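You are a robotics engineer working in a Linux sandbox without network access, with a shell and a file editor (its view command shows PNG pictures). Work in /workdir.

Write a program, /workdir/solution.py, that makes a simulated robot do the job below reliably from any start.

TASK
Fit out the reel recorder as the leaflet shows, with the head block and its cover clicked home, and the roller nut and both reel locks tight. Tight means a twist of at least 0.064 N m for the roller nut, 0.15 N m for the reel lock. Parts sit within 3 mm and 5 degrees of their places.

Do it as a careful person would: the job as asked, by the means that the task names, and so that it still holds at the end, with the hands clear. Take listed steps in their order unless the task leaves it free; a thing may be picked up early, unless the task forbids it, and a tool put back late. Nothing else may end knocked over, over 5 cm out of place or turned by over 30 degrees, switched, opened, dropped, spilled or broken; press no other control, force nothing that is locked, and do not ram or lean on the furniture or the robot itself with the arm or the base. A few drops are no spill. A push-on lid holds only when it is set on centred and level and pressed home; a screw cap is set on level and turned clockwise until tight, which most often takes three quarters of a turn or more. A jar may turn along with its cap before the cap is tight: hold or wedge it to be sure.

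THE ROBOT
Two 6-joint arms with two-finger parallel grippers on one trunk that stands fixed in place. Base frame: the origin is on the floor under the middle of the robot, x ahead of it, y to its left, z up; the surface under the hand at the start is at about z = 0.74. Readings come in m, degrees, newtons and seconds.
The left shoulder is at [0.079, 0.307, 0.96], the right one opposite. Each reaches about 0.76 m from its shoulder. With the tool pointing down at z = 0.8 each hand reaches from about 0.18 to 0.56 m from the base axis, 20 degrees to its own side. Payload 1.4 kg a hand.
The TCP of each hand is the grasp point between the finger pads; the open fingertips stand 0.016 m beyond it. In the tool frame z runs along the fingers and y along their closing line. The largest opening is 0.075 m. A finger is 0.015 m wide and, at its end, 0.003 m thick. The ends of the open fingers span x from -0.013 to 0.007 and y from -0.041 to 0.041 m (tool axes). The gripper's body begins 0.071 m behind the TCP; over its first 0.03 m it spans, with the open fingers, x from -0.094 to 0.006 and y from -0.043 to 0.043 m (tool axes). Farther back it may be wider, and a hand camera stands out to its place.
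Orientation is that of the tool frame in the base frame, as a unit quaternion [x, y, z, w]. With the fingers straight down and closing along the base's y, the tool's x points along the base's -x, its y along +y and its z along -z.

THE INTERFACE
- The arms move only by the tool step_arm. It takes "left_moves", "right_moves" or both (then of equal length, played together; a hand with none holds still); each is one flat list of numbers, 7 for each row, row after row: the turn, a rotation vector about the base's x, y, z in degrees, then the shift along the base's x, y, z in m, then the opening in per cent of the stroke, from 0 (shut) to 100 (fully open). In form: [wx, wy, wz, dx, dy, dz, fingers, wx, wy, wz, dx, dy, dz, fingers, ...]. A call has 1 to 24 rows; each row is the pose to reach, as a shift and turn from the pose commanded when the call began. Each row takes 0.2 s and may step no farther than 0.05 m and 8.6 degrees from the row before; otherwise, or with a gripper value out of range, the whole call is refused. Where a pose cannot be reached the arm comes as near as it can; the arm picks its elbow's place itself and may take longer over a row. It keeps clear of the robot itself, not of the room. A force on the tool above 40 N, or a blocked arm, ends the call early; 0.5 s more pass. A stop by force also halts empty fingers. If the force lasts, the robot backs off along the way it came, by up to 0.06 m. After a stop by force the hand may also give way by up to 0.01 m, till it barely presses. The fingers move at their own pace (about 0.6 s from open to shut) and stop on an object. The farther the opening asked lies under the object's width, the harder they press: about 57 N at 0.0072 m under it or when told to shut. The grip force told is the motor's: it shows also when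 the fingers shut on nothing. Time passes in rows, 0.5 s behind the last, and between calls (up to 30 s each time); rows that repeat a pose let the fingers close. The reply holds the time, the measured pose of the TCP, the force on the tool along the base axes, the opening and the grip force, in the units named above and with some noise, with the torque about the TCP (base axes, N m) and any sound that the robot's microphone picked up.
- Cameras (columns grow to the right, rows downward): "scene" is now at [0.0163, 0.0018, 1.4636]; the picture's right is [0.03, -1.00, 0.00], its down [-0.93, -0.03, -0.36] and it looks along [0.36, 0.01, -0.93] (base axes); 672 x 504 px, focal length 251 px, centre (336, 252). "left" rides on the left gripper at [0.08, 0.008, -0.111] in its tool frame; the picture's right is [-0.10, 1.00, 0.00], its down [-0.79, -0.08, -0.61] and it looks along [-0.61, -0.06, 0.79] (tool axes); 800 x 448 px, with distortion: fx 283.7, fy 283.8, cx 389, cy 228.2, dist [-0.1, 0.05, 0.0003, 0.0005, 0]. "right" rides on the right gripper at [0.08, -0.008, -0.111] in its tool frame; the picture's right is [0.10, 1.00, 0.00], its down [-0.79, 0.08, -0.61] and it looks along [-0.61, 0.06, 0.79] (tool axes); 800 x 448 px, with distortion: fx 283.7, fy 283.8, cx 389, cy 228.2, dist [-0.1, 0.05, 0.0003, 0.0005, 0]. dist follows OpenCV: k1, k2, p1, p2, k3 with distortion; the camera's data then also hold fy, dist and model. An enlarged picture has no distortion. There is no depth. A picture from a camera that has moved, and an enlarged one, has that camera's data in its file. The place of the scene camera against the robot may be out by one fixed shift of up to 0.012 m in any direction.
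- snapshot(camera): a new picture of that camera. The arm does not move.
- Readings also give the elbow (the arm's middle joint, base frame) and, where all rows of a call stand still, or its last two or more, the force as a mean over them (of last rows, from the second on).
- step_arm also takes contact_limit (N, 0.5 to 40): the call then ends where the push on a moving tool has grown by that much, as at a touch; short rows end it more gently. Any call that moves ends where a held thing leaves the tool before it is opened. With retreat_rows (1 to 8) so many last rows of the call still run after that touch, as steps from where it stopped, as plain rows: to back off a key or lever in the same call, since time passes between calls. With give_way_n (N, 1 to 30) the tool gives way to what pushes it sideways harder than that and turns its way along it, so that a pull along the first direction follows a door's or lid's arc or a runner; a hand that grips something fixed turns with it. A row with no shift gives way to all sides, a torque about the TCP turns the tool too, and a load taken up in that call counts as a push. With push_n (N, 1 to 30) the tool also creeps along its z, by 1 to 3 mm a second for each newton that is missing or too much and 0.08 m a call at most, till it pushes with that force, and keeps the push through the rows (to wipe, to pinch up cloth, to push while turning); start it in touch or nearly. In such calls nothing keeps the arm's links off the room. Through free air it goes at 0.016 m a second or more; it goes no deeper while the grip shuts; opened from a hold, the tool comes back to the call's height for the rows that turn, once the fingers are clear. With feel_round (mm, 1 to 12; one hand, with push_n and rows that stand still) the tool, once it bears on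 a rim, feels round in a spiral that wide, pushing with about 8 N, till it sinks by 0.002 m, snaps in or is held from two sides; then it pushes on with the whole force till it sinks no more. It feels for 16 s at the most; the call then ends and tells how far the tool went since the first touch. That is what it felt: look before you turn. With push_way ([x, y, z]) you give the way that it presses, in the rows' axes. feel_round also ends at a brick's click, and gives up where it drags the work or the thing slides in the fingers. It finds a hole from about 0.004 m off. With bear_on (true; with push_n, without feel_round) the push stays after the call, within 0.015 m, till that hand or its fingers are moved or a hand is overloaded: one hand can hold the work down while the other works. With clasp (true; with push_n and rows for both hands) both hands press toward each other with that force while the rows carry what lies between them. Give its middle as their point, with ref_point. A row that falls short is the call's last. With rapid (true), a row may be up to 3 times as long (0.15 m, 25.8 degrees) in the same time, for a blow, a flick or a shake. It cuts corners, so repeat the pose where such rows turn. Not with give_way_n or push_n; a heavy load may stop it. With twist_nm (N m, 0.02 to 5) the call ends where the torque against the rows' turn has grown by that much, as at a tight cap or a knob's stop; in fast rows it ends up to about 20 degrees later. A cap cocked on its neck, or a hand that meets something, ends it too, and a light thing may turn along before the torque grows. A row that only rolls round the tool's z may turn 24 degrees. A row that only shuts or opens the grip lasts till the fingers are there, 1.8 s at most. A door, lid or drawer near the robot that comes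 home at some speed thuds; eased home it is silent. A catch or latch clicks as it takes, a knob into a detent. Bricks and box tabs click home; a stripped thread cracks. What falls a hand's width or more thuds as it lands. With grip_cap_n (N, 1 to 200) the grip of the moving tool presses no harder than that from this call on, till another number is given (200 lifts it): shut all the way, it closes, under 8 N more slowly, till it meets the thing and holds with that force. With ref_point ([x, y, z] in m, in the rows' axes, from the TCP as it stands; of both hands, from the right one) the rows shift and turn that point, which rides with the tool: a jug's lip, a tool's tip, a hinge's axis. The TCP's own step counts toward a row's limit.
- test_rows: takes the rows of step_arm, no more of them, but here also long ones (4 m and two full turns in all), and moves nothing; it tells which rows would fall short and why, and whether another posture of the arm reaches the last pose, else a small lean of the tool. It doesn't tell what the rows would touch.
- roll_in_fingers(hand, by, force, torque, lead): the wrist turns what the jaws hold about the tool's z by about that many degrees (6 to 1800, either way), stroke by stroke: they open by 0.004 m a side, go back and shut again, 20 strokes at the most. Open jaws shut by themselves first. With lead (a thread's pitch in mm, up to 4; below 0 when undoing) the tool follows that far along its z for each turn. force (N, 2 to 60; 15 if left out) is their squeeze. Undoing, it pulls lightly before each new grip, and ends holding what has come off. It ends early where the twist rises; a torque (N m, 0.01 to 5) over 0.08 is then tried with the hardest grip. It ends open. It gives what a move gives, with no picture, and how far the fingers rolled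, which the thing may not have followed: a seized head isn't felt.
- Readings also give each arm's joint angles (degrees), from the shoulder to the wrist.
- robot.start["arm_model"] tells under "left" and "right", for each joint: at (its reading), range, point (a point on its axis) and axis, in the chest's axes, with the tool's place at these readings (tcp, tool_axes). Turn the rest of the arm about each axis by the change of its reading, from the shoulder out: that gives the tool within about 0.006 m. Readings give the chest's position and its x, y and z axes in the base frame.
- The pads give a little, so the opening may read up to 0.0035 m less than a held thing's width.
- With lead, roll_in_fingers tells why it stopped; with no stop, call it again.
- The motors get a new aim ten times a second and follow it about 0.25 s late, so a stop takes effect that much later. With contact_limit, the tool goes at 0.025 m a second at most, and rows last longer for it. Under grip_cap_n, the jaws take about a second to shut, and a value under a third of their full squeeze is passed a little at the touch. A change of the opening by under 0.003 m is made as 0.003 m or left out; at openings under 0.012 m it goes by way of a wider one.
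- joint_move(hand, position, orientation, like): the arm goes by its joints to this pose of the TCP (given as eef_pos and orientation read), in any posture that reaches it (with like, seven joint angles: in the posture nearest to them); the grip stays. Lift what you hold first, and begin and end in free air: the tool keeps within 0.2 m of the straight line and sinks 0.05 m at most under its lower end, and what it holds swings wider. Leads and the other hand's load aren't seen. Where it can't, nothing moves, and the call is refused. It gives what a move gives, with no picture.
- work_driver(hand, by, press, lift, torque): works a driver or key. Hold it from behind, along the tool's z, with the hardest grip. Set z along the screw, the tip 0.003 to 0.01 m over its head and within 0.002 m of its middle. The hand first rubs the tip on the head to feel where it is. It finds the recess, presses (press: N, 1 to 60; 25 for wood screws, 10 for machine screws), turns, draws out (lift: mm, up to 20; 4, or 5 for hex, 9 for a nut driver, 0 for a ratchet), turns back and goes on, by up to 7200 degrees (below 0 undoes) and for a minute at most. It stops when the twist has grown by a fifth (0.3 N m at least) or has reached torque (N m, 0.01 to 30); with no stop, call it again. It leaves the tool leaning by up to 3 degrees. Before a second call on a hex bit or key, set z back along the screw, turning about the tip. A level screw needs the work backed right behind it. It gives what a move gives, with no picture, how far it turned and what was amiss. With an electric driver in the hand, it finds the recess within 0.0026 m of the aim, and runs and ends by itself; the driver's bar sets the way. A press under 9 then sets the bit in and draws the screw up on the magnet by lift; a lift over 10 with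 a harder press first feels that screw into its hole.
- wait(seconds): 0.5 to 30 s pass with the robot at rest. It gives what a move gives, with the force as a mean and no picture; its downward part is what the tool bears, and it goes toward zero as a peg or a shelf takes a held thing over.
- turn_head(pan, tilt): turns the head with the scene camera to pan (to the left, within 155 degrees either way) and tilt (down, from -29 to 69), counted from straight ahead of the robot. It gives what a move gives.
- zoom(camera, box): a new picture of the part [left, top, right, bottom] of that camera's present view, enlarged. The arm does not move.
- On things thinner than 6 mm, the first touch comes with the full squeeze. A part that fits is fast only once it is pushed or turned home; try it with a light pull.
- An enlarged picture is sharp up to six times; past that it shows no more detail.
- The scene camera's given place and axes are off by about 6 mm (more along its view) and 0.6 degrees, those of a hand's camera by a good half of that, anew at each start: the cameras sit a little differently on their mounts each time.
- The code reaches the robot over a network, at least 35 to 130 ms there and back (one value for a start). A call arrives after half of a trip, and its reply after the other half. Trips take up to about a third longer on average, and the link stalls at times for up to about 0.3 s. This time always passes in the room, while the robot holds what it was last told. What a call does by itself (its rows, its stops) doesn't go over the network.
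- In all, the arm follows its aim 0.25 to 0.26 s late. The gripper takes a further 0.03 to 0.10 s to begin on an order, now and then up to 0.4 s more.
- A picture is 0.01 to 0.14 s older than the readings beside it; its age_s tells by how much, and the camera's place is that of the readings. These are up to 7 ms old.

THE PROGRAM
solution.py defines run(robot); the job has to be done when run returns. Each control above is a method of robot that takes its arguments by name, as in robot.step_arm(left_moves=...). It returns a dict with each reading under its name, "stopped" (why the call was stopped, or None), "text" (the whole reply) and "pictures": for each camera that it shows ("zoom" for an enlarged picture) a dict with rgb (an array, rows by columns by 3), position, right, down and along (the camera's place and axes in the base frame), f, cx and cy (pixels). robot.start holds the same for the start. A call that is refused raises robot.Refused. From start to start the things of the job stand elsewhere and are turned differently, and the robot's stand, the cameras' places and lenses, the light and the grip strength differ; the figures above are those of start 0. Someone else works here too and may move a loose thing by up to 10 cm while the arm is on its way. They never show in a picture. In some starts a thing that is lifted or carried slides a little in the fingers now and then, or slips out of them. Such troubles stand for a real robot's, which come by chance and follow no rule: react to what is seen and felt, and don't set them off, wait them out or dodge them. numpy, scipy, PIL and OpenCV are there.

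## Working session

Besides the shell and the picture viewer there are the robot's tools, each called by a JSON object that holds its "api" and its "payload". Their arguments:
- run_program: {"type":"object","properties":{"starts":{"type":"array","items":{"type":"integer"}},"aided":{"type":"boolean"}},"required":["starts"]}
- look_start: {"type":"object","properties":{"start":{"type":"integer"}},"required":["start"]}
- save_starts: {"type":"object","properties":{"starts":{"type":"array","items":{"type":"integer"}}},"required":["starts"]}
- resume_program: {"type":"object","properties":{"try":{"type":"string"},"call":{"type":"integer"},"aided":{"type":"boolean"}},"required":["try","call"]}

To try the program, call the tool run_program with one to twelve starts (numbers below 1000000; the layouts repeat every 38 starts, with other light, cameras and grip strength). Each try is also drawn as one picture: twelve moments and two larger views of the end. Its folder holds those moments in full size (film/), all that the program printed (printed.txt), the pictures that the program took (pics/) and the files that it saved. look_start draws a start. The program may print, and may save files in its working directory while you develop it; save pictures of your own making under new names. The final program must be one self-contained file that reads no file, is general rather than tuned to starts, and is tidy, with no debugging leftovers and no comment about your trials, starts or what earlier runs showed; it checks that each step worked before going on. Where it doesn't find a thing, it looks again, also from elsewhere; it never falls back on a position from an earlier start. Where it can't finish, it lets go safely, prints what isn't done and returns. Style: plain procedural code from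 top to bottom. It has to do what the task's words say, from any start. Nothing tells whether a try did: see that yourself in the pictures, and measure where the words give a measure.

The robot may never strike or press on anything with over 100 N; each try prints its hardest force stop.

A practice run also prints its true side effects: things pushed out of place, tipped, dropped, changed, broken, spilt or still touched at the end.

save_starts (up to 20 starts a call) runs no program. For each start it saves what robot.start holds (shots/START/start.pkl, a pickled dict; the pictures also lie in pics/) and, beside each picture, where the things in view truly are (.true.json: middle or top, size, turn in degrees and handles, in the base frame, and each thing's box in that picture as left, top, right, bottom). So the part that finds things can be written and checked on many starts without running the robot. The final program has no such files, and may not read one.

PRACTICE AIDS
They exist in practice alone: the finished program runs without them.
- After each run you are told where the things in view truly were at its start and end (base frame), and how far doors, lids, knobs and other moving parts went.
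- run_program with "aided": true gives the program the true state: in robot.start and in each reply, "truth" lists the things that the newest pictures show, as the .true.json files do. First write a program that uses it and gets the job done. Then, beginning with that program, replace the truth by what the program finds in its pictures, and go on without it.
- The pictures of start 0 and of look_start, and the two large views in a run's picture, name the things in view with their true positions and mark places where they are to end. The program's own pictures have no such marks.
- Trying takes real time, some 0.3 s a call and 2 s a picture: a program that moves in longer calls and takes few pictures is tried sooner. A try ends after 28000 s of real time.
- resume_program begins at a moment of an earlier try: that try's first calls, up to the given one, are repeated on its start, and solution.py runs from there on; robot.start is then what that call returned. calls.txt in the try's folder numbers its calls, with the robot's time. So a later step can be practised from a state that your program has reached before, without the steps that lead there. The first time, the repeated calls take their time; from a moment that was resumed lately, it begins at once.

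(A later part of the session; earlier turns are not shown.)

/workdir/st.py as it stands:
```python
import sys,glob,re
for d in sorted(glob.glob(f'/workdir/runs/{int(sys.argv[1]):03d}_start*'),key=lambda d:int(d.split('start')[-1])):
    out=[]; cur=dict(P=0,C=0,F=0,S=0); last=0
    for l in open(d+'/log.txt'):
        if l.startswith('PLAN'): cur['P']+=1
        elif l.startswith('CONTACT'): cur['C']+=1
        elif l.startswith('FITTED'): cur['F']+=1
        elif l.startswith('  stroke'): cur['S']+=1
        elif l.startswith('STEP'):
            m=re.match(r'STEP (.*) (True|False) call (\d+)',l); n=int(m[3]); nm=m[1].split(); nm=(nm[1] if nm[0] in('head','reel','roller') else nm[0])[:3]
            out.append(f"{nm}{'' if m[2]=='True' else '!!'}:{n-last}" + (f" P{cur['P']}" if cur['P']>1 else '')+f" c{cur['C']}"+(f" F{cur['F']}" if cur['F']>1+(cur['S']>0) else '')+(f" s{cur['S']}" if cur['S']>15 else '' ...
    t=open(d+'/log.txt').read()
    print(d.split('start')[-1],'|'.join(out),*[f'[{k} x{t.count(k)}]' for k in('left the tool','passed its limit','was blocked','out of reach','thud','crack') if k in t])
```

{"api": "run_program", "payload": {"starts": [26,30,32,37,64,68,70,75]}}

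```text
start 26: the program ran to its end; ended at 1125 s after 736 calls; force stops 0; side effects: none; picture: runs/032_start26/film.png
truly, at the start (base frame, m): reel recorder middle [0.45, -0.038, 0.79], turned -90.0 degrees; guide roller middle [0.696, 0.336, 0.748], turned 101.0 degrees; guide roller middle [0.53, -0.271, 0.748], turned -10.0 degrees; rubber pinch roller middle [0.429, 0.389, 0.746], turned -115.0 degrees; red tape reel middle [0.76, -0.303, 0.746], turned 98.0 degrees; empty blue reel middle [0.541, 0.227, 0.746], turned -88.0 degrees; head block middle [0.293, 0.296, 0.749], turned -80.0 degrees; head cover middle [0.542, -0.376, 0.756], turned 53.0 degrees; roller nut middle [0.654, -0.113, 0.747], turned 118.0 degrees; reel lock middle [0.369, 0.225, 0.749], turned -97.0 degrees; reel lock middle [0.278, -0.404, 0.749], turned -110.0 degrees
truly, at the end (base frame, m): reel recorder middle [0.45, -0.038, 0.79], turned -90.0 degrees; guide roller middle [0.387, 0.078, 0.822], turned 13.0 degrees; guide roller middle [0.388, -0.155, 0.822], turned -11.0 degrees; rubber pinch roller middle [0.376, -0.098, 0.82], turned -145.0 degrees; red tape reel middle [0.762, -0.303, 0.746], turned 98.0 degrees; empty blue reel middle [0.541, 0.227, 0.746], turned -88.0 degrees; head cover middle [0.384, -0.01, 0.826], turned -90.0 degrees; roller nut middle [0.376, -0.099, 0.833], turned 82.0 degrees; reel lock middle [0.369, 0.225, 0.749], turned -97.0 degrees; reel lock middle [0.278, -0.404, 0.749], turned -110.0 degrees
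Not done: red reel, blue reel, reel lock, reel lock

start 30: the program ran to its end; ended at 2136 s after 1142 calls; force stops 0; side effects: none; picture: runs/032_start30/film.png
truly, at the start (base frame, m): reel recorder middle [0.525, 0.063, 0.79], turned -89.0 degrees; guide roller middle [0.376, 0.159, 0.748], turned 24.0 degrees; guide roller middle [0.736, -0.326, 0.748], turned -29.0 degrees; rubber pinch roller middle [0.703, 0.477, 0.746], turned -38.0 degrees; red tape reel middle [0.535, -0.173, 0.746], turned 180.0 degrees; empty blue reel middle [0.605, 0.322, 0.746], turned -93.0 degrees; head block middle [0.388, 0.315, 0.749], turned -42.0 degrees; head cover middle [0.482, -0.298, 0.756], turned 21.0 degrees; roller nut middle [0.523, -0.416, 0.747], turned -98.0 degrees; reel lock middle [0.466, 0.345, 0.749], turned -15.0 degrees; reel lock middle [0.374, -0.131, 0.749], turned -149.0 degrees
truly, at the end (base frame, m): reel recorder middle [0.526, 0.063, 0.79], turned -89.0 degrees; guide roller middle [0.461, 0.178, 0.822], turned 72.0 degrees; guide roller middle [0.465, -0.054, 0.822], turned 64.0 degrees; rubber pinch roller middle [0.452, 0.002, 0.82], turned -49.0 degrees; red tape reel middle [0.567, 0.14, 0.822], turned -88.0 degrees; empty blue reel middle [0.569, -0.013, 0.822], turned -59.0 degrees; head cover middle [0.459, 0.09, 0.826], turned 91.0 degrees; roller nut middle [0.452, 0.002, 0.833], turned -79.0 degrees; reel lock middle [0.566, 0.14, 0.837], turned -42.0 degrees; reel lock middle [0.569, -0.012, 0.837], turned -153.0 degrees
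All parts are fitted.

start 32: the program ran to its end; ended at 1854 s after 1010 calls; force stops 0; side effects: none; picture: runs/032_start32/film.png
truly, at the start (base frame, m): reel recorder middle [0.488, 0.129, 0.79], turned -72.0 degrees; guide roller middle [0.405, 0.346, 0.748], turned 22.0 degrees; guide roller middle [0.547, -0.281, 0.748], turned 128.0 degrees; rubber pinch roller middle [0.472, 0.622, 0.746], turned -7.0 degrees; red tape reel middle [0.438, -0.164, 0.746], turned -23.0 degrees; empty blue reel middle [0.57, 0.417, 0.746], turned 109.0 degrees; head block middle [0.651, 0.564, 0.749], turned -37.0 degrees; head cover middle [0.524, -0.427, 0.756], turned 6.0 degrees; roller nut middle [0.651, -0.124, 0.747], turned 82.0 degrees; reel lock middle [0.495, 0.534, 0.749], turned 26.0 degrees; reel lock middle [0.44, -0.33, 0.749], turned -76.0 degrees
truly, at the end (base frame, m): reel recorder middle [0.488, 0.129, 0.79], turned -72.0 degrees; guide roller middle [0.393, 0.221, 0.822], turned 67.0 degrees; guide roller middle [0.464, -0.001, 0.822], turned -166.0 degrees; rubber pinch roller middle [0.435, 0.049, 0.82], turned -18.0 degrees; red tape reel middle [0.504, 0.214, 0.822], turned -71.0 degrees; empty blue reel middle [0.55, 0.07, 0.822], turned 107.0 degrees; head cover middle [0.416, 0.135, 0.826], turned 108.0 degrees; roller nut middle [0.436, 0.049, 0.833], turned 119.0 degrees; reel lock middle [0.504, 0.214, 0.837], turned 35.0 degrees; reel lock middle [0.551, 0.069, 0.837], turned -76.0 degrees
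All parts are fitted.

start 37: the program ran to its end; ended at 1826 s after 1079 calls; force stops 0; side effects: none; picture: runs/032_start37/film.png
truly, at the start (base frame, m): reel recorder middle [0.401, -0.008, 0.79], turned -94.0 degrees; guide roller middle [0.417, -0.522, 0.748], turned 168.0 degrees; rubber pinch roller middle [0.32, 0.472, 0.746], turned -10.0 degrees; red tape reel middle [0.39, -0.276, 0.746], turned -177.0 degrees; empty blue reel middle [0.41, 0.251, 0.746], turned -91.0 degrees; head block middle [0.271, 0.34, 0.749], turned -176.0 degrees; head cover middle [0.589, -0.339, 0.756], turned -32.0 degrees; roller nut middle [0.277, -0.408, 0.747], turned 174.0 degrees; reel lock middle [0.622, 0.28, 0.749], turned -160.0 degrees; reel lock middle [0.461, -0.38, 0.749], turned 1.0 degrees
truly, at the end (base frame, m): reel recorder middle [0.401, -0.008, 0.79], turned -94.0 degrees; guide roller middle [0.331, -0.119, 0.822], turned 82.0 degrees; guide roller middle [0.348, 0.112, 0.822], turned -83.0 degrees; rubber pinch roller middle [0.323, -0.062, 0.82], turned -9.0 degrees; red tape reel middle [0.448, 0.065, 0.822], turned 89.0 degrees; empty blue reel middle [0.437, -0.087, 0.822], turned -94.0 degrees; head cover middle [0.337, 0.025, 0.826], turned 86.0 degrees; roller nut middle [0.323, -0.063, 0.833], turned -162.0 degrees; reel lock middle [0.448, 0.065, 0.837], turned -148.0 degrees; reel lock middle [0.438, -0.087, 0.837], turned -44.0 degrees
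All parts are fitted.

start 64: the program ran to its end; ended at 1823 s after 978 calls; force stops 0; side effects: none; picture: runs/032_start64/film.png
truly, at the start (base frame, m): reel recorder middle [0.45, -0.038, 0.79], turned -90.0 degrees; guide roller middle [0.696, 0.336, 0.748], turned 101.0 degrees; guide roller middle [0.53, -0.271, 0.748], turned -10.0 degrees; rubber pinch roller middle [0.429, 0.389, 0.746], turned -115.0 degrees; red tape reel middle [0.76, -0.303, 0.746], turned 98.0 degrees; empty blue reel middle [0.541, 0.227, 0.746], turned -88.0 degrees; head block middle [0.293, 0.296, 0.749], turned -80.0 degrees; head cover middle [0.542, -0.376, 0.756], turned 53.0 degrees; roller nut middle [0.654, -0.113, 0.747], turned 118.0 degrees; reel lock middle [0.369, 0.225, 0.749], turned -97.0 degrees; reel lock middle [0.278, -0.404, 0.749], turned -110.0 degrees
truly, at the end (base frame, m): reel recorder middle [0.45, -0.038, 0.79], turned -90.0 degrees; guide roller middle [0.387, 0.078, 0.822], turned 14.0 degrees; guide roller middle [0.388, -0.155, 0.822], turned -7.0 degrees; rubber pinch roller middle [0.376, -0.098, 0.82], turned -140.0 degrees; red tape reel middle [0.491, 0.039, 0.822], turned 89.0 degrees; empty blue reel middle [0.492, -0.114, 0.822], turned -90.0 degrees; head cover middle [0.384, -0.01, 0.826], turned 91.0 degrees; roller nut middle [0.376, -0.099, 0.833], turned 19.0 degrees; reel lock middle [0.491, 0.038, 0.837], turned -76.0 degrees; reel lock middle [0.492, -0.114, 0.837], turned -133.0 degrees
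All parts are fitted.

start 68: the program ran to its end; ended at 2148 s after 1199 calls; force stops 0; side effects: none; picture: runs/032_start68/film.png
truly, at the start (base frame, m): reel recorder middle [0.525, 0.063, 0.79], turned -89.0 degrees; guide roller middle [0.376, 0.159, 0.748], turned 24.0 degrees; guide roller middle [0.736, -0.326, 0.748], turned -29.0 degrees; rubber pinch roller middle [0.703, 0.477, 0.746], turned -38.0 degrees; red tape reel middle [0.535, -0.173, 0.746], turned 180.0 degrees; empty blue reel middle [0.605, 0.322, 0.746], turned -93.0 degrees; head block middle [0.388, 0.315, 0.749], turned -42.0 degrees; head cover middle [0.482, -0.298, 0.756], turned 21.0 degrees; roller nut middle [0.523, -0.416, 0.747], turned -98.0 degrees; reel lock middle [0.466, 0.345, 0.749], turned -15.0 degrees; reel lock middle [0.374, -0.131, 0.749], turned -149.0 degrees
truly, at the end (base frame, m): reel recorder middle [0.526, 0.063, 0.79], turned -89.0 degrees; guide roller middle [0.462, 0.178, 0.822], turned 75.0 degrees; guide roller middle [0.465, -0.054, 0.822], turned -32.0 degrees; rubber pinch roller middle [0.452, 0.002, 0.82], turned -55.0 degrees; red tape reel middle [0.567, 0.14, 0.822], turned -90.0 degrees; empty blue reel middle [0.569, -0.013, 0.822], turned -63.0 degrees; head cover middle [0.459, 0.09, 0.826], turned 91.0 degrees; roller nut middle [0.452, 0.002, 0.833], turned -19.0 degrees; reel lock middle [0.566, 0.14, 0.837], turned -32.0 degrees; reel lock middle [0.569, -0.012, 0.837], turned -161.0 degrees
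All parts are fitted.

start 70: the program ran to its end; ended at 1961 s after 1073 calls; force stops 0; side effects: none; picture: runs/032_start70/film.png
truly, at the start (base frame, m): reel recorder middle [0.488, 0.129, 0.79], turned -72.0 degrees; guide roller middle [0.405, 0.346, 0.748], turned 22.0 degrees; guide roller middle [0.547, -0.281, 0.748], turned 128.0 degrees; rubber pinch roller middle [0.472, 0.622, 0.746], turned -7.0 degrees; red tape reel middle [0.438, -0.164, 0.746], turned -23.0 degrees; empty blue reel middle [0.57, 0.417, 0.746], turned 109.0 degrees; head block middle [0.651, 0.564, 0.749], turned -37.0 degrees; head cover middle [0.524, -0.427, 0.756], turned 6.0 degrees; roller nut middle [0.651, -0.124, 0.747], turned 82.0 degrees; reel lock middle [0.495, 0.534, 0.749], turned 26.0 degrees; reel lock middle [0.44, -0.33, 0.749], turned -76.0 degrees
truly, at the end (base frame, m): reel recorder middle [0.488, 0.129, 0.79], turned -72.0 degrees; guide roller middle [0.393, 0.22, 0.822], turned 60.0 degrees; guide roller middle [0.464, -0.001, 0.822], turned -166.0 degrees; rubber pinch roller middle [0.435, 0.049, 0.82], turned -15.0 degrees; red tape reel middle [0.504, 0.214, 0.822], turned 109.0 degrees; empty blue reel middle [0.55, 0.07, 0.822], turned 110.0 degrees; head cover middle [0.416, 0.135, 0.826], turned 108.0 degrees; roller nut middle [0.436, 0.049, 0.833], turned 87.0 degrees; reel lock middle [0.504, 0.214, 0.837], turned 36.0 degrees; reel lock middle [0.551, 0.069, 0.837], turned -49.0 degrees
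All parts are fitted.

start 75: the program ran to its end; ended at 2207 s after 1292 calls; force stops 0; side effects: none; picture: runs/032_start75/film.png
truly, at the start (base frame, m): reel recorder middle [0.401, -0.008, 0.79], turned -94.0 degrees; guide roller middle [0.556, 0.129, 0.748], turned 129.0 degrees; guide roller middle [0.416, -0.522, 0.748], turned 168.0 degrees; rubber pinch roller middle [0.32, 0.472, 0.746], turned -10.0 degrees; red tape reel middle [0.39, -0.277, 0.746], turned -177.0 degrees; empty blue reel middle [0.41, 0.25, 0.746], turned -91.0 degrees; head block middle [0.271, 0.339, 0.749], turned -176.0 degrees; head cover middle [0.589, -0.339, 0.756], turned -32.0 degrees; roller nut middle [0.277, -0.408, 0.747], turned 174.0 degrees; reel lock middle [0.622, 0.28, 0.749], turned -160.0 degrees; reel lock middle [0.461, -0.381, 0.749], turned 1.0 degrees
truly, at the end (base frame, m): reel recorder middle [0.401, -0.008, 0.79], turned -94.0 degrees; guide roller middle [0.331, -0.119, 0.822], turned -51.0 degrees; guide roller middle [0.347, 0.112, 0.822], turned -145.0 degrees; rubber pinch roller middle [0.323, -0.062, 0.82], turned -12.0 degrees; red tape reel middle [0.448, 0.064, 0.822], turned 86.0 degrees; empty blue reel middle [0.437, -0.087, 0.822], turned -93.0 degrees; head cover middle [0.337, 0.024, 0.826], turned 86.0 degrees; roller nut middle [0.323, -0.063, 0.833], turned 173.0 degrees; reel lock middle [0.448, 0.065, 0.837], turned -116.0 degrees; reel lock middle [0.438, -0.087, 0.837], turned -43.0 degrees
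All parts are fitted.
```

```bash
cd /workdir; python3 st.py 32 | cut -c1-200; grep -n "PLAN red" runs/032_start26/log.txt | head -20; awk '/PLAN red/{f=1} f' runs/032_start26/log.txt | cut -c1-190 | grep -v "^  deck\|^found" | head -90
```

```text
26 gui:115 c4|gui:51 c2|blo:74 c4|cov:89 P2 c2|pin:58 c2|nut:200 P3 c2|red!!:149 P12 c0
30 gui:103 c2|gui:72 P2 c2|blo:55 c2|cov:61 c2|pin:74 P2 c2|nut:185 c2 F4|red:94 P2 c2|blu:119 c8|loc:175 c2 s20|loc:202 c2 s27
32 gui:108 c2|gui:57 c2|blo:79 P2 c2|cov:61 c2|pin:56 c2|nut:155 c2|red:84 P2 c2|blu:64 c2|loc:149 c2|loc:195 P2 c2 s20
37 gui:94 c2|gui:175 P4 c2|blo:60 c2|cov:58 c2|pin:50 c2|nut:155 c2|red:91 c3|blu:80 c3|loc:153 c2|loc:161 c2
64 gui:98 c2|gui:50 c2|blo:62 c2|cov:57 c2|pin:53 c2|nut:170 P2 c2|red:103 P4 c2|blu:87 c4|loc:150 c2|loc:146 c2
68 gui:103 c2|gui:71 P2 c2|blo:53 c2|cov:64 c2|pin:71 P2 c2|nut:187 c2 F4|red:94 P2 c2|blu:163 P2 c4|loc:186 c2 s23|loc:205 c2 s26
70 gui:116 P2 c2|gui:57 c2|blo:106 P2 c2|cov:67 c2|pin:59 c2|nut:206 P2 c2|red:84 P2 c2|blu:67 c2|loc:144 c2|loc:165 c2 s20
75 gui:100 c2|gui:365 P9 c3|blo:67 c2|cov:57 c2|pin:62 c2|nut:174 P2 c2|red:111 c4|blu:63 c2|loc:144 c2|loc:147 c2
968:PLAN red reel right None 54.3 True call 587
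990:PLAN red reel left -24 inf False call 604
1011:PLAN red reel left -24 inf False call 619
1029:PLAN red reel left -24 inf False call 632
1047:PLAN red reel left -24 inf False call 645
1065:PLAN red reel left -24 inf False call 658
1083:PLAN red reel left -24 inf False call 671
1101:PLAN red reel left -24 inf False call 684
1119:PLAN red reel left -24 inf False call 697
1137:PLAN red reel left -24 inf False call 710
1155:PLAN red reel left -24 inf False call 723
1173:PLAN red reel left -24 inf False call 736
PLAN red reel right None 54.3 True call 587
[588 t956 r send4] p [ 373.64 -101.18  886.03] lag [ 0.12 -0.94 -0.72  0.21  0.01  0.11] F [-1.7, -0.6, -3.1] op 0.0 {'grip_cap_n': 10} 
travel right 0.17 0 0.007 [  1.22  88.03  24.36  -2.49 -15.74 -99.09]
[589 t961 r send23] p [ 806.53 -283.46  792.88] lag [-0.07  1.73 -1.48 -1.42 -0.71  0.53] F [-14.8, 0.4, 4.9] op 0.0  
  pic 192 (call 591) snapshot {'camera': 'right'}
  pic 193 (call 592) zoom {'camera': 'right', 'box': [0, 0, 800, 448]}
  lying red reel [np.float64(0.82)] 322 match 0.1 [-0.94 -2.53  3.63 -0.3  -0.57 -1.25] z 0.7436
[593 t966 r send6] p [ 811.06 -281.03  777.45] lag [ 0.29  2.07 -1.87  0.98 -0.61  0.39] F [-15.4, -0.4, 7.4] op 0.0  
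  pic 194 (call 595) snapshot {'camera': 'right'}
  pic 195 (call 596) zoom {'camera': 'right', 'box': [0, 0, 800, 448]}
  lying red reel [np.float64(0.81)] 314 match 0.02 [ 1.74  0.12  0.36 -0.2  -0.51 -0.8 ] z 0.744
[597 t970 r send5] p [ 811.22 -280.52  770.35] lag [ 0.42  2.06 -1.87  1.37 -0.03 -0.65] F [-14.6, -0.9, 6.2] op 0.0  
  settle 0 [-0.34  1.67 -3.07 -0.09  0.39  0.18]
[598 t971 r send5] p [ 812.05 -279.92  772.31] lag [ 0.06 -0.24  0.43  0.68 -0.67 -0.03] F [2.7, 0.3, -0.9] op 0.0  
  settle 1 [-1.16  0.95 -5.06 -0.27  0.47 -0.16]
[599 t973 r send5] p [ 811.74 -279.52  771.41] lag [ 0.01 -0.16 -0.23  1.53 -0.71 -0.43] F [6.1, -0.6, -3.3] op 0.0  
  settle 2 [-0.82  0.51 -4.12 -0.04  0.39 -0.42]
[600 t975 r send7] p [ 812.86 -279.41  770.35] lag [ 0.39  3.07 -2.35  2.33  0.8   0.74] F [-9.8, -0.9, 5.5] op 0.4  
[601 t978 r send10] p [ 817.32 -278.59  819.91] lag [ 0.31 -2.27  1.48  0.33  0.42  0.61] F [10.4, -0.1, -5.5] op 0.0  
  pic 196 (call 603) snapshot {'camera': 'right'}
  pic 197 (call 604) zoom {'camera': 'right', 'box': [0, 0, 800, 448]}
  lying red reel [np.float64(0.95)] 263 match 0.21 [-0.8  -3.09  1.63 -0.35 -0.31  0.8 ] z 0.7456
PLAN red reel left -24 inf False call 604
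travel right 0 0 0.005 [-75.37  -1.29  89.96  90.86  -1.42   0.24]
[605 t994 r send17] p [ 481.26 -658.    912.43] lag [-0.53 -1.44  0.53  2.23  0.17  1.26] F [7.1, -5.6, 0.6] op 0.0  
[606 t998 r send16] p [ 117.19 -513.44  991.37] lag [-0.41 -0.84  0.81  0.6   0.54  0.82] F [2.1, -4.2, 1.8] op 0.0  
  pic 198 (call 607) snapshot {'camera': 'scene'}
  pic 199 (call 608) zoom {'camera': 'scene', 'box': [430, 283, 592, 404]}
  pic 200 (call 609) zoom {'camera': 'scene', 'box': [309, 274, 454, 383]}
  pic 201 (call 610) zoom {'camera': 'scene', 'box': [188, 260, 335, 370]}
  pic 202 (call 611) zoom {'camera': 'scene', 'box': [73, 242, 232, 361]}
  pic 203 (call 612) zoom {'camera': 'scene', 'box': [426, 221, 562, 324]}
  pic 204 (call 613) zoom {'camera': 'scene', 'box': [316, 211, 450, 312]}
  pic 205 (call 614) zoom {'camera': 'scene', 'box': [212, 201, 346, 302]}
  pic 206 (call 615) zoom {'camera': 'scene', 'box': [117, 191, 251, 292]}
  pic 207 (call 616) zoom {'camera': 'scene', 'box': [413, 169, 548, 270]}
  pic 208 (call 617) zoom {'camera': 'scene', 'box': [317, 160, 451, 261]}
  pic 209 (call 618) zoom {'camera': 'scene', 'box': [226, 152, 360, 253]}
  pic 210 (call 619) zoom {'camera': 'scene', 'box': [141, 145, 276, 246]}
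PLAN red reel left -24 inf False call 619
  pic 211 (call 620) snapshot {'camera': 'scene'}
  pic 212 (call 621) zoom {'camera': 'scene', 'box': [430, 283, 592, 404]}
  pic 213 (call 622) zoom {'camera': 'scene', 'box': [309, 274, 454, 383]}
  pic 214 (call 623) zoom {'camera': 'scene', 'box': [188, 260, 335, 370]}
  pic 215 (call 624) zoom {'camera': 'scene', 'box': [73, 242, 232, 361]}
  pic 216 (call 625) zoom {'camera': 'scene', 'box': [426, 221, 562, 324]}
  pic 217 (call 626) zoom {'camera': 'scene', 'box': [316, 211, 450, 312]}
  pic 218 (call 627) zoom {'camera': 'scene', 'box': [212, 201, 346, 302]}
  pic 219 (call 628) zoom {'camera': 'scene', 'box': [117, 191, 251, 292]}
  pic 220 (call 629) zoom {'camera': 'scene', 'box': [413, 169, 548, 270]}
  pic 221 (call 630) zoom {'camera': 'scene', 'box': [317, 160, 451, 261]}
  pic 222 (call 631) zoom {'camera': 'scene', 'box': [226, 152, 360, 253]}
  pic 223 (call 632) zoom {'camera': 'scene', 'box': [141, 145, 276, 246]}
PLAN red reel left -24 inf False call 632
  pic 224 (call 633) snapshot {'camera': 'scene'}
  pic 225 (call 634) zoom {'camera': 'scene', 'box': [430, 283, 592, 404]}
  pic 226 (call 635) zoom {'camera': 'scene', 'box': [309, 274, 454, 383]}
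  pic 227 (call 636) zoom {'camera': 'scene', 'box': [188, 260, 335, 370]}
  pic 228 (call 637) zoom {'camera': 'scene', 'box': [73, 242, 232, 361]}
  pic 229 (call 638) zoom {'camera': 'scene', 'box': [426, 221, 562, 324]}
  pic 230 (call 639) zoom {'camera': 'scene', 'box': [316, 211, 450, 312]}
  pic 231 (call 640) zoom {'camera': 'scene', 'box': [212, 201, 346, 302]}
  pic 232 (call 641) zoom {'camera': 'scene', 'box': [117, 191, 251, 292]}
  pic 233 (call 642) zoom {'camera': 'scene', 'box': [413, 169, 548, 270]}
  pic 234 (call 643) zoom {'camera': 'scene', 'box': [317, 160, 451, 261]}
  pic 235 (call 644) zoom {'camera': 'scene', 'box': [226, 152, 360, 253]}
  pic 236 (call 645) zoom {'camera': 'scene', 'box': [141, 145, 276, 246]}
PLAN red reel left -24 inf False call 645
  pic 237 (call 646) snapshot {'camera': 'scene'}
  pic 238 (call 647) zoom {'camera': 'scene', 'box': [430, 283, 592, 404]}
  pic 239 (call 648) zoom {'camera': 'scene', 'box': [309, 274, 454, 383]}
  pic 240 (call 649) zoom {'camera': 'scene', 'box': [188, 260, 335, 370]}
  pic 241 (call 650) zoom {'camera': 'scene', 'box': [73, 242, 232, 361]}
  pic 242 (call 651) zoom {'camera': 'scene', 'box': [426, 221, 562, 324]}
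  pic 243 (call 652) zoom {'camera': 'scene', 'box': [316, 211, 450, 312]}
  pic 244 (call 653) zoom {'camera': 'scene', 'box': [212, 201, 346, 302]}
  pic 245 (call 654) zoom {'camera': 'scene', 'box': [117, 191, 251, 292]}
  pic 246 (call 655) zoom {'camera': 'scene', 'box': [413, 169, 548, 270]}
  pic 247 (call 656) zoom {'camera': 'scene', 'box': [317, 160, 451, 261]}
  pic 248 (call 657) zoom {'camera': 'scene', 'box': [226, 152, 360, 253]}
  pic 249 (call 658) zoom {'camera': 'scene', 'box': [141, 145, 276, 246]}
PLAN red reel left -24 inf False call 658
  pic 250 (call 659) snapshot {'camera': 'scene'}
  pic 251 (call 660) zoom {'camera': 'scene', 'box': [430, 283, 592, 404]}
  pic 252 (call 661) zoom {'camera': 'scene', 'box': [309, 274, 454, 383]}
  pic 253 (call 662) zoom {'camera': 'scene', 'box': [188, 260, 335, 370]}
  pic 254 (call 663) zoom {'camera': 'scene', 'box': [73, 242, 232, 361]}
  pic 255 (call 664) zoom {'camera': 'scene', 'box': [426, 221, 562, 324]}
  pic 256 (call 665) zoom {'camera': 'scene', 'box': [316, 211, 450, 312]}
  pic 257 (call 666) zoom {'camera': 'scene', 'box': [212, 201, 346, 302]}
```

```bash
cd /workdir; sed -n 1,138p src/g_planning.py; sed -n 156,312p src/g_planning.py
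```

```text
# ---------------------------------------------------------------- keeping clear of things

def box_points(low, high, spacing):
    """Points on the faces of a box (mm)."""
    ticks = [np.linspace(a, b, max(2, math.ceil((b - a) / spacing) + 1)) for a, b in zip(low, high)]
    points = np.stack(np.meshgrid(*ticks), -1).reshape(-1, 3)
    return points[((points == low) | (points == high)).any(1)] * MM


CAMERA_POINTS = apply(shift(0.087, 0, -0.12) @ turn("y", -37.6 * DEG), box_points((-23, -29, -13), (23, 29, 13), 30))
BODY_POINTS = np.vstack([box_points((-96, -46, -120), (8, 46, -69), 35), box_points((-84, -40, -280), (-4, 40, -160), 80), CAMERA_POINTS])
SIGHT_POINTS = np.array([(28, 0, -39), (44, 0, -61), (60, 0, -83)]) * MM


def finger_points(opening):
    levels = np.array(FINGER[::-1], float)
    points = []
    for z in (15, 7, -1, -10, -20, -32, -50, -68):
        front, back, thick = (np.interp(z, levels[:, 0], levels[:, column]) for column in (1, 2, 3))
        for x, out in ((front, 0), (back, 0), ((front + back) / 2, 0), (front, thick), (back, thick)):
            points += [(x, side * (opening / MM / 2 + out), z) for side in (-1, 1)]
    return np.array(points) * MM


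def obstacle(pose, half_x, half_y, height, rounded=False):
    return inv(pose @ shift(0, 0, height / 2)), np.array([half_x, half_y, height / 2]), rounded


def obstacles(job, but=None):
    if job.recorder is None or job.leaflet is None:
        return []
    found = [obstacle(shift(0.04, 0, job.table), 0.12, 0.44, 0.139),  # the plate that the arms stand on
             obstacle(job.recorder @ shift(0, -0.002, -DECK_HEIGHT), 0.153, 0.115, DECK_HEIGHT),
             obstacle(job.leaflet @ turn("x", -LEAFLET_LEAN) @ shift(0, 0.014, -0.01), 0.216, 0.02, 0.325),
             obstacle(job.leaflet @ shift(0, 0.1, 0), 0.214, 0.1, 0.01)]
    found += [obstacle(job.recorder @ shift(x * MM, y * MM, 0), radius * MM, radius * MM, top * MM, True) for x, y, radius, top in POSTS]
    for part in job.parts:
        pose, spare = (job.recorder @ part.seat, 0.0) if part.seated else (part.pose, 0.004)
        if part is not but and pose is not None:
            found.append(obstacle(pose, *part.kind.half + spare, part.kind.height, part.kind.round))
    return found


def clearance(points, things):
    """The least distance from each set of points to any obstacle, up to 0.03 m."""
    least = np.full(points.shape[:-2], 0.03)
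    low, high = points.min(-2), points.max(-2)
    for into, half, rounded in things:
        middle = -into[:3, 3] @ into[:3, :3]
        near = norm(np.clip(middle, low, high) - middle, axis=-1) < norm(half) + 0.03
        local = np.abs(apply(into, points[near]))
        if rounded:
            local[..., 0], local[..., 1] = np.hypot(local[..., 0], local[..., 1]), 0
        over = local - half
        distance = norm(np.maximum(over, 0), axis=-1) + np.minimum(over.max(-1), 0)
        least[near] = np.minimum(least[near], distance.min(-1, initial=0.03))
    return least


def carried(poses, points):
    return points @ np.swapaxes(poses[..., :3, :3], -1, -2) + poses[..., None, :3, 3]


def joint_room(arm, angles):
    """How far each set of angles is from the nearest limit or from a straight elbow."""
    room = np.minimum(angles - arm.limits[0], arm.limits[1] - angles).min(-1)
    return np.minimum(room, np.minimum(angles[..., 2], (angles + arm.offsets)[..., 2]) - LEAST_BEND)


def own_room(arm, angles, opening):
    """How far the hand is from where the robot would stop it: at the plate, or at its own upper arm."""
    frames, tips, body = joint_frames(arm, angles), opening / MM / 2 + 14.5, max(46, opening / MM / 2 + 23.5)
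    points = carried(frames[-1], np.vstack([box_points((-94, -body, -120), (1, body, -60), 45), box_points((60, -14, -131), (92, 14, -125), 40),
                                            box_points((-20, -tips, -30), (7, tips, 16), 60)]))
    over = np.abs(points - [0, 0, 0.7]) - [0.163, 0.437, 0.178]
    local = carried(inv(frames[1]), points)
    local[..., 2] -= np.clip(local[..., 2], 0, arm.lengths[1])
    return np.minimum(norm(np.maximum(over, 0), axis=-1) + np.minimum(over.max(-1), 0), norm(local, axis=-1) - 0.049).min(-1)


def avoid(job, arm, tool):
    """Makes later plans shy away from a tool pose that did not work."""
    job.poor_views.append((tool @ arm.mount)[:3, 3])


def pose_costs(job, arm, poses, opening, things, rise):
    """How awkward it is to bring the tool down to each of these poses from so much higher."""
    angles, raised = angles_for(arm, poses), angles_for(arm, shift(0, 0, rise) @ poses)
    room = np.minimum(joint_room(arm, angles), joint_room(arm, raised))
    costs = np.where(room > 3 * DEG, 3 * np.exp(-room / (10 * DEG)) + 0.3 * angles[..., 5] ** 2 + 2 * angles[..., 4] ** 2, np.inf)
    costs += 8 * np.exp(-(angles[..., 2] - 13 * DEG) / (10 * DEG))
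    fine = np.isfinite(costs)
    room = np.minimum(own_room(arm, angles[fine], opening), own_room(arm, raised[fine] * 1.5 - angles[fine] * 0.5, opening))
    costs[fine] += np.where(room > 0.004, 8 * np.exp(-(room - 0.008) / 0.008), np.inf)
    fine = np.isfinite(costs)
    body = np.concatenate([carried(poses[fine], BODY_POINTS), carried(poses[fine], SIGHT_POINTS) + [0, 0, 0.025]], 1)
    body_room = np.minimum(clearance(body, things), body[..., 2].min(-1, initial=9) - job.table) - 0.002
    room = np.minimum(clearance(carried(poses[fine], finger_points(opening)), things) + 0.004, body_room / 2 + 0.002)
    costs[fine] += np.where(room > 0.004, 8 * np.exp(-(room - 0.004) / 0.003), 30 + (0.004 - room) * 3000)
    for eye in job.poor_views:
        costs += 5 * np.exp(-(norm((poses @ arm.mount)[..., :3, 3] - eye, axis=-1) / 0.05) ** 2)
    return costs


# ---------------------------------------------------------------- choosing how to hold a part

def hold_pose(kind, heading_angle, pitch, skew, opening):
    """The tool in a part's frame: the closing line level but for a skew, the finger tips just above the part's foot."""
    tool = turn("z", heading_angle - math.pi / 2) @ turn("x", skew) @ turn("y", math.pi - pitch)
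    tips = apply(tool, [(x * MM, y, z * MM) for z, front, back, _ in FINGER[:2] for x in (front, back) for y in (-opening / 2, opening / 2)])
    pinch = apply(tool, [-1.5 * MM, 0, 9 * MM])
    return shift(-pinch[0], -pinch[1], kind.low - tips[:, 2].min()) @ tool


def holds_of(kind, skews=(0,)):
    holds = []
    turns = (0, math.pi) if kind.period > math.pi else (0,)
    sways = (0, -15 * DEG, 15 * DEG) if kind.half[0] > 0.05 else (0,)
    for (angle, width), extra, sway, pitch, skew in itertools.product(kind.grips, turns, sways, np.arange(-24, 49, 6) * DEG, skews):
        opening = min(STROKE, width + (0.013 if skew else 0.018))
        holds.append(SimpleNamespace(tool=hold_pose(kind, angle + extra + sway, pitch, skew, opening), width=width, opening=opening,
                                     pitch=pitch, slack=(1.5 if kind.period else 8) * DEG,
                                     skew=skew,  # DEV
                                     cost=5 * abs(pitch) + 4 * pitch ** 2 + abs(sway) + 10 * width + 35 * abs(skew)))
    return holds


def look_alikes(pose, period):
    return pose @ axis_turns(2, np.arange(0, 2 * math.pi - 0.01, period or 15 * DEG))


def hold_costs(job, part, holds, poses, rise):
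    """Costs by arm, hold and part pose."""
    things = obstacles(job, part)
    return np.array([[pose_costs(job, arm, poses @ hold.tool, hold.opening, things, rise) for hold in holds] for arm in job.arms])

def free_spots(job, part, spacing, turned):
    """Clear places on the table, amid the things that stood on it at the start."""
    ticks = np.arange(-0.6, 0.61, spacing)
    spots = np.stack(np.meshgrid(ticks, ticks, [0.0]), -1).reshape(-1, 3) + [*job.recorder[:2, 3], job.table]
    spots = spots[(spots[:, :2] @ job.ground[:, :2].T + job.ground[:, 2]).max(1) < 0.02]
    return spots[part_room(job, part, spots, turned) > 0.014]


def drag_tools(arm, part, stop, styles):
    """The tool's poses, by step and style, for drawing a part to a stop with the shut fingers hooked behind it.

    The fingers turn a flat side to the part and lean outward as far as the reach demands.  A style is
    a further lean outward, a lean to the side, a further roll, and how far behind the part the tips go.
    """
    run = np.r_[stop[:2, 3] - part.pose[:2, 3], 0]
    way, kind = run / norm(run), part.kind
    rear = kind.half[0] if kind.round else 0.002 + (kind.half / (np.abs(way @ part.pose[:3, :2]) + 1e-9)).min()
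    shares = np.linspace(0, 1, int(norm(run) / 0.02) + 2)[:, None, None]
    places = part.pose[:3, 3] + shares * (run + 0.012 * way) - (rear + styles[:, 3:]) * way
    out = (places - arm.base)[..., :2]
    leans = np.arcsin(np.clip((norm(out, axis=-1) - 0.52) / 0.26, 0, 0.88)) + styles[:, 0]
    poses = axis_turns(2, np.arctan2(out[..., 1], out[..., 0])) @ axis_turns(1, math.pi - leans) @ axis_turns(0, styles[:, 1])
    local = way @ poses[0, :, :3, :3]
    poses = poses @ axis_turns(2, np.arctan2(-local[:, 0], local[:, 1]) + styles[:, 2]) @ shift(0.002, 0, -0.016)
    slopes = np.tan(np.clip(np.arcsin(-poses[..., :3, 2] @ way) + 10 * DEG, 0.01, 1.4))
    places[..., 2] += np.maximum(0.003, kind.height - (styles[:, 3] - 0.002) / slopes)
    poses[..., :3, 3] += places
    return poses


def plan_drag(job, part, holds, seating, best):
    """The best way to drag a part to where it can be taken, if there is one that beats the best plan so far."""
    things, start = obstacles(job, part), part.pose[:3, 3]
    spots = free_spots(job, part, 0.025, False)
    spots = spots[np.abs(norm(spots - start, axis=1) - 0.16) < 0.12]
    spots = spots[part_room(job, part, np.linspace(start, spots, 16)[3:]).min(0, initial=1) > 0.008]
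    stops = np.array([upright(*spot, heading(part.pose)) for spot in spots]).reshape(-1, 4, 4)
    later = np.array([(hold_costs(job, part, holds, look_alikes(stop, part.kind.period), 0.03).min(2) + seating).min() for stop in stops])
    far = np.min([norm((spots - arm.base)[:, :2], axis=1) for arm in job.arms], 0)
    costs = DRAG_COST + 20 * norm(spots - start, axis=1) + np.minimum(later, 2 * DRAG_COST + 100 * np.abs(far - 0.38))
    styles = np.array(list(itertools.product((0, 4, 8, 14), (-14, -7, 0, 7, 14), (-12, 0, 12, 168, 180, 192), (11, 7)))) * [DEG, DEG, DEG, MM]
    own = 2 * norm(styles[:, :2], axis=1) + 6 * np.abs(np.sin(styles[:, 2])) + 2 * (styles[:, 3] < 0.01)
    for arm, index in itertools.product(job.arms, np.argsort(costs)[:25]):
        if costs[index] < best.cost:
            totals = costs[index] + own + pose_costs(job, arm, drag_tools(arm, part, stops[index], styles), 0.0, things, 0.02).max(0) / 2
            if totals.min() < best.cost:
                best = SimpleNamespace(arm=arm, hold=None, style=styles[totals.argmin()], stop=stops[index], cost=totals.min())
    return best


def seat_cost(hold):
    """A steeply pitched hand neither sees nor presses a part well."""
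    return hold.cost + 20 * max(0.0, hold.pitch - 24 * DEG)


def plan_relay(job, part, holds, seating, best):
    """The best way to stand a part elsewhere on the table, to take it anew there, if that beats the best plan so far."""
    firsts = holds if part.kind.period else holds_of(part.kind, np.arange(-20, 21, 5) * DEG)
    lying = look_alikes(part.pose, part.kind.period)
    taking = hold_costs(job, part, firsts, lying, 0.03)
    costs = taking.min(2) + np.array([hold.cost for hold in firsts]) / 2 + RELAY_COST
    choices = [np.unravel_index(index, costs.shape) for index in np.argsort(costs, None)[:12]]
    choices = [choice for choice in choices if costs[choice] + seating.min() < best.cost]
    things, alike = obstacles(job, part), round(part.kind.period / (30 * DEG)) or 1
    for spot in sorted(free_spots(job, part, 0.04, True), key=lambda spot: norm(spot[:2] - [0.33, 0]))[:50 * bool(choices)]:
        turned = look_alikes(shift(*spot), 30 * DEG)
        there = hold_costs(job, part, holds, turned, 0.03)
        onward = (there.reshape(*there.shape[:2], -1, alike).min(2) + seating[..., None]).min((0, 1))
        for side, number in choices:
            arm, hold = job.arms[side], firsts[number]
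            totals = pose_costs(job, arm, turned @ hold.tool, hold.opening, things, 0.03) + np.resize(onward, len(turned))
            totals += costs[side, number] + norm(spot[:2] - part.pose[:2, 3])
            if totals.min() < best.cost:
                best = SimpleNamespace(arm=arm, hold=hold, pose=lying[taking[side, number].argmin()], stop=turned[totals.argmin()], cost=totals.min())
    return best


def plan_move(job, part):
    """Chooses arm and hold; and a stop on the table where no hold reaches both part and seat well."""
    holds, lying = holds_of(part.kind), look_alikes(part.pose, part.kind.period)
    seats, unlike = seat_options(job, part)
    taking = hold_costs(job, part, holds, lying, 0.03)
    seating = (hold_costs(job, part, holds, seats, 0.035) + unlike).min(2) + [seat_cost(hold) for hold in holds]
    total = taking.min(2) + seating
    side, number = np.unravel_index(total.argmin(), total.shape)
    plan = SimpleNamespace(arm=job.arms[side], hold=holds[number], pose=lying[taking[side, number].argmin()], stop=None, cost=total.min())
    if plan.cost > RELAY_COST + seating.min():
        plan = plan_relay(job, part, holds, seating, plan)
    if plan.cost > DRAG_COST + seating.min():
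        plan = plan_drag(job, part, holds, seating, plan)
    return plan


def plan_press(job, part):
    """Chooses the arm and hold whose joints give way least when they press on a part at its seat."""
    holds, poses = holds_of(part.kind), look_alikes(job.recorder @ part.seat, part.kind.period)
    costs = hold_costs(job, part, holds, poses, 0.035)
    for side, number, index in np.argwhere(np.isfinite(costs)):
        arm, hold = job.arms[side], holds[number]
        wound = bearing(arm, angles_for(arm, poses[index] @ hold.tool), [0, 0, -30])
        costs[side, number, index] += hold.cost + np.abs(wound) @ [0, 80, 20, 20, 20, 0]
    side, number, index = np.unravel_index(costs.argmin(), costs.shape)
    return SimpleNamespace(arm=job.arms[side], hold=holds[number], turned=inv(poses[0]) @ poses[index], cost=costs.min())


def plan_strokes(job, part):
    """Chooses arm, hold and the first and last heading for the longest strokes round a threaded post."""
    holds, headings = holds_of(part.kind), np.arange(0, 360, 5) * DEG
    poses = job.recorder @ part.seat @ axis_turns(2, headings)
    best = None
    for arm, by_hold in zip(job.arms, hold_costs(job, part, holds, poses, 0.015)):
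        for hold, costs in zip(holds, by_hold):
            rolls = angles_for(arm, poses @ hold.tool)[:, 5]
            for first in np.flatnonzero(np.isfinite(costs)):
                run = (first - np.arange(41)) % len(poses)
                smooth = np.r_[True, np.abs(np.diff(rolls[run])) < 20 * DEG].cumprod()
                spans = np.arange(41) * 5 * DEG
                total = np.maximum.accumulate(costs[run]) + hold.cost + 25 / (spans + 0.01) + 1e3 * (1 - smooth)
                if best is None or total.min() < best.cost:
                    best = SimpleNamespace(arm=arm, hold=hold, first=headings[first], span=spans[total.argmin()], cost=total.min())
    return best


# ---------------------------------------------------------------- travelling

def way_up(arm, pose, height, inward):
    """Angles that lead from a pose up to a height, and then toward the arm's own foot, but not too near it."""
    out = np.r_[pose[:2, 3] - arm.base[:2], 0]
    across = out * (max(norm(out) - inward, 0.26) / norm(out) - 1)
    top = np.array([0, 0, max(0.0, height - pose[2, 3])])
    shares = ((0.25, 0), (0.5, 0.3), (0.75, 0.7), (1, 1), (1, 1)) if across @ out > 0 else ((0.25, 0), (0.5, 0), (0.75, 0), (1, 0), (1, 1))
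    return within_reach(arm, np.array([shift(*top * up + across * on * (height > 0)) @ pose for up, on in shares]), 2 * LEAST_BEND)


def find_way(job, arm, goal):
    """Angles that lead up, across and down to a pose: the first way that is clear, or else the clearest."""
    things, here, end = obstacles(job, arm.held), tool_pose(arm), within_reach(arm, goal, LEAST_BEND)
    opening = arm.opening if arm.held else arm.fingers / 100 * STROKE
    points = np.vstack([BODY_POINTS, finger_points(opening)])
    if arm.held:
        points = np.vstack([points, apply(arm.holding, box_points((*-arm.held.kind.half / MM, 0), (*arm.held.kind.half / MM, 5), 25))])
    best = None
    for height, inward in ((0, 0), (0.17, 0), (0.2, 0), (0.19, 0.06), (0.23, 0.12), (0.28, 0.18)):
        up, down = (way_up(arm, pose, height and job.table + height, inward) for pose in (here, goal))
        path = np.vstack([up, np.linspace(up[-1], down[-1], 24), down[::-1], end])
        cloud = carried(tool_pose(arm, path), points)
        room = np.minimum(clearance(cloud, things), cloud[..., 2].min(1) - job.table)
        margin = room[5:-5].min() - min(0.025, room[0], room[-1]) if height == 0 else room[3:-4].min() - 0.02
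        margin = min(margin, own_room(arm, path[5:-5], opening).min() - 0.012)
        if best is None or margin > best[0]:
            best = margin, path
        if margin > -0.002:
            break
    note("travel", arm.hand, height, inward, round(best[0], 3), end / DEG)  # DEV
    return best[1]
```

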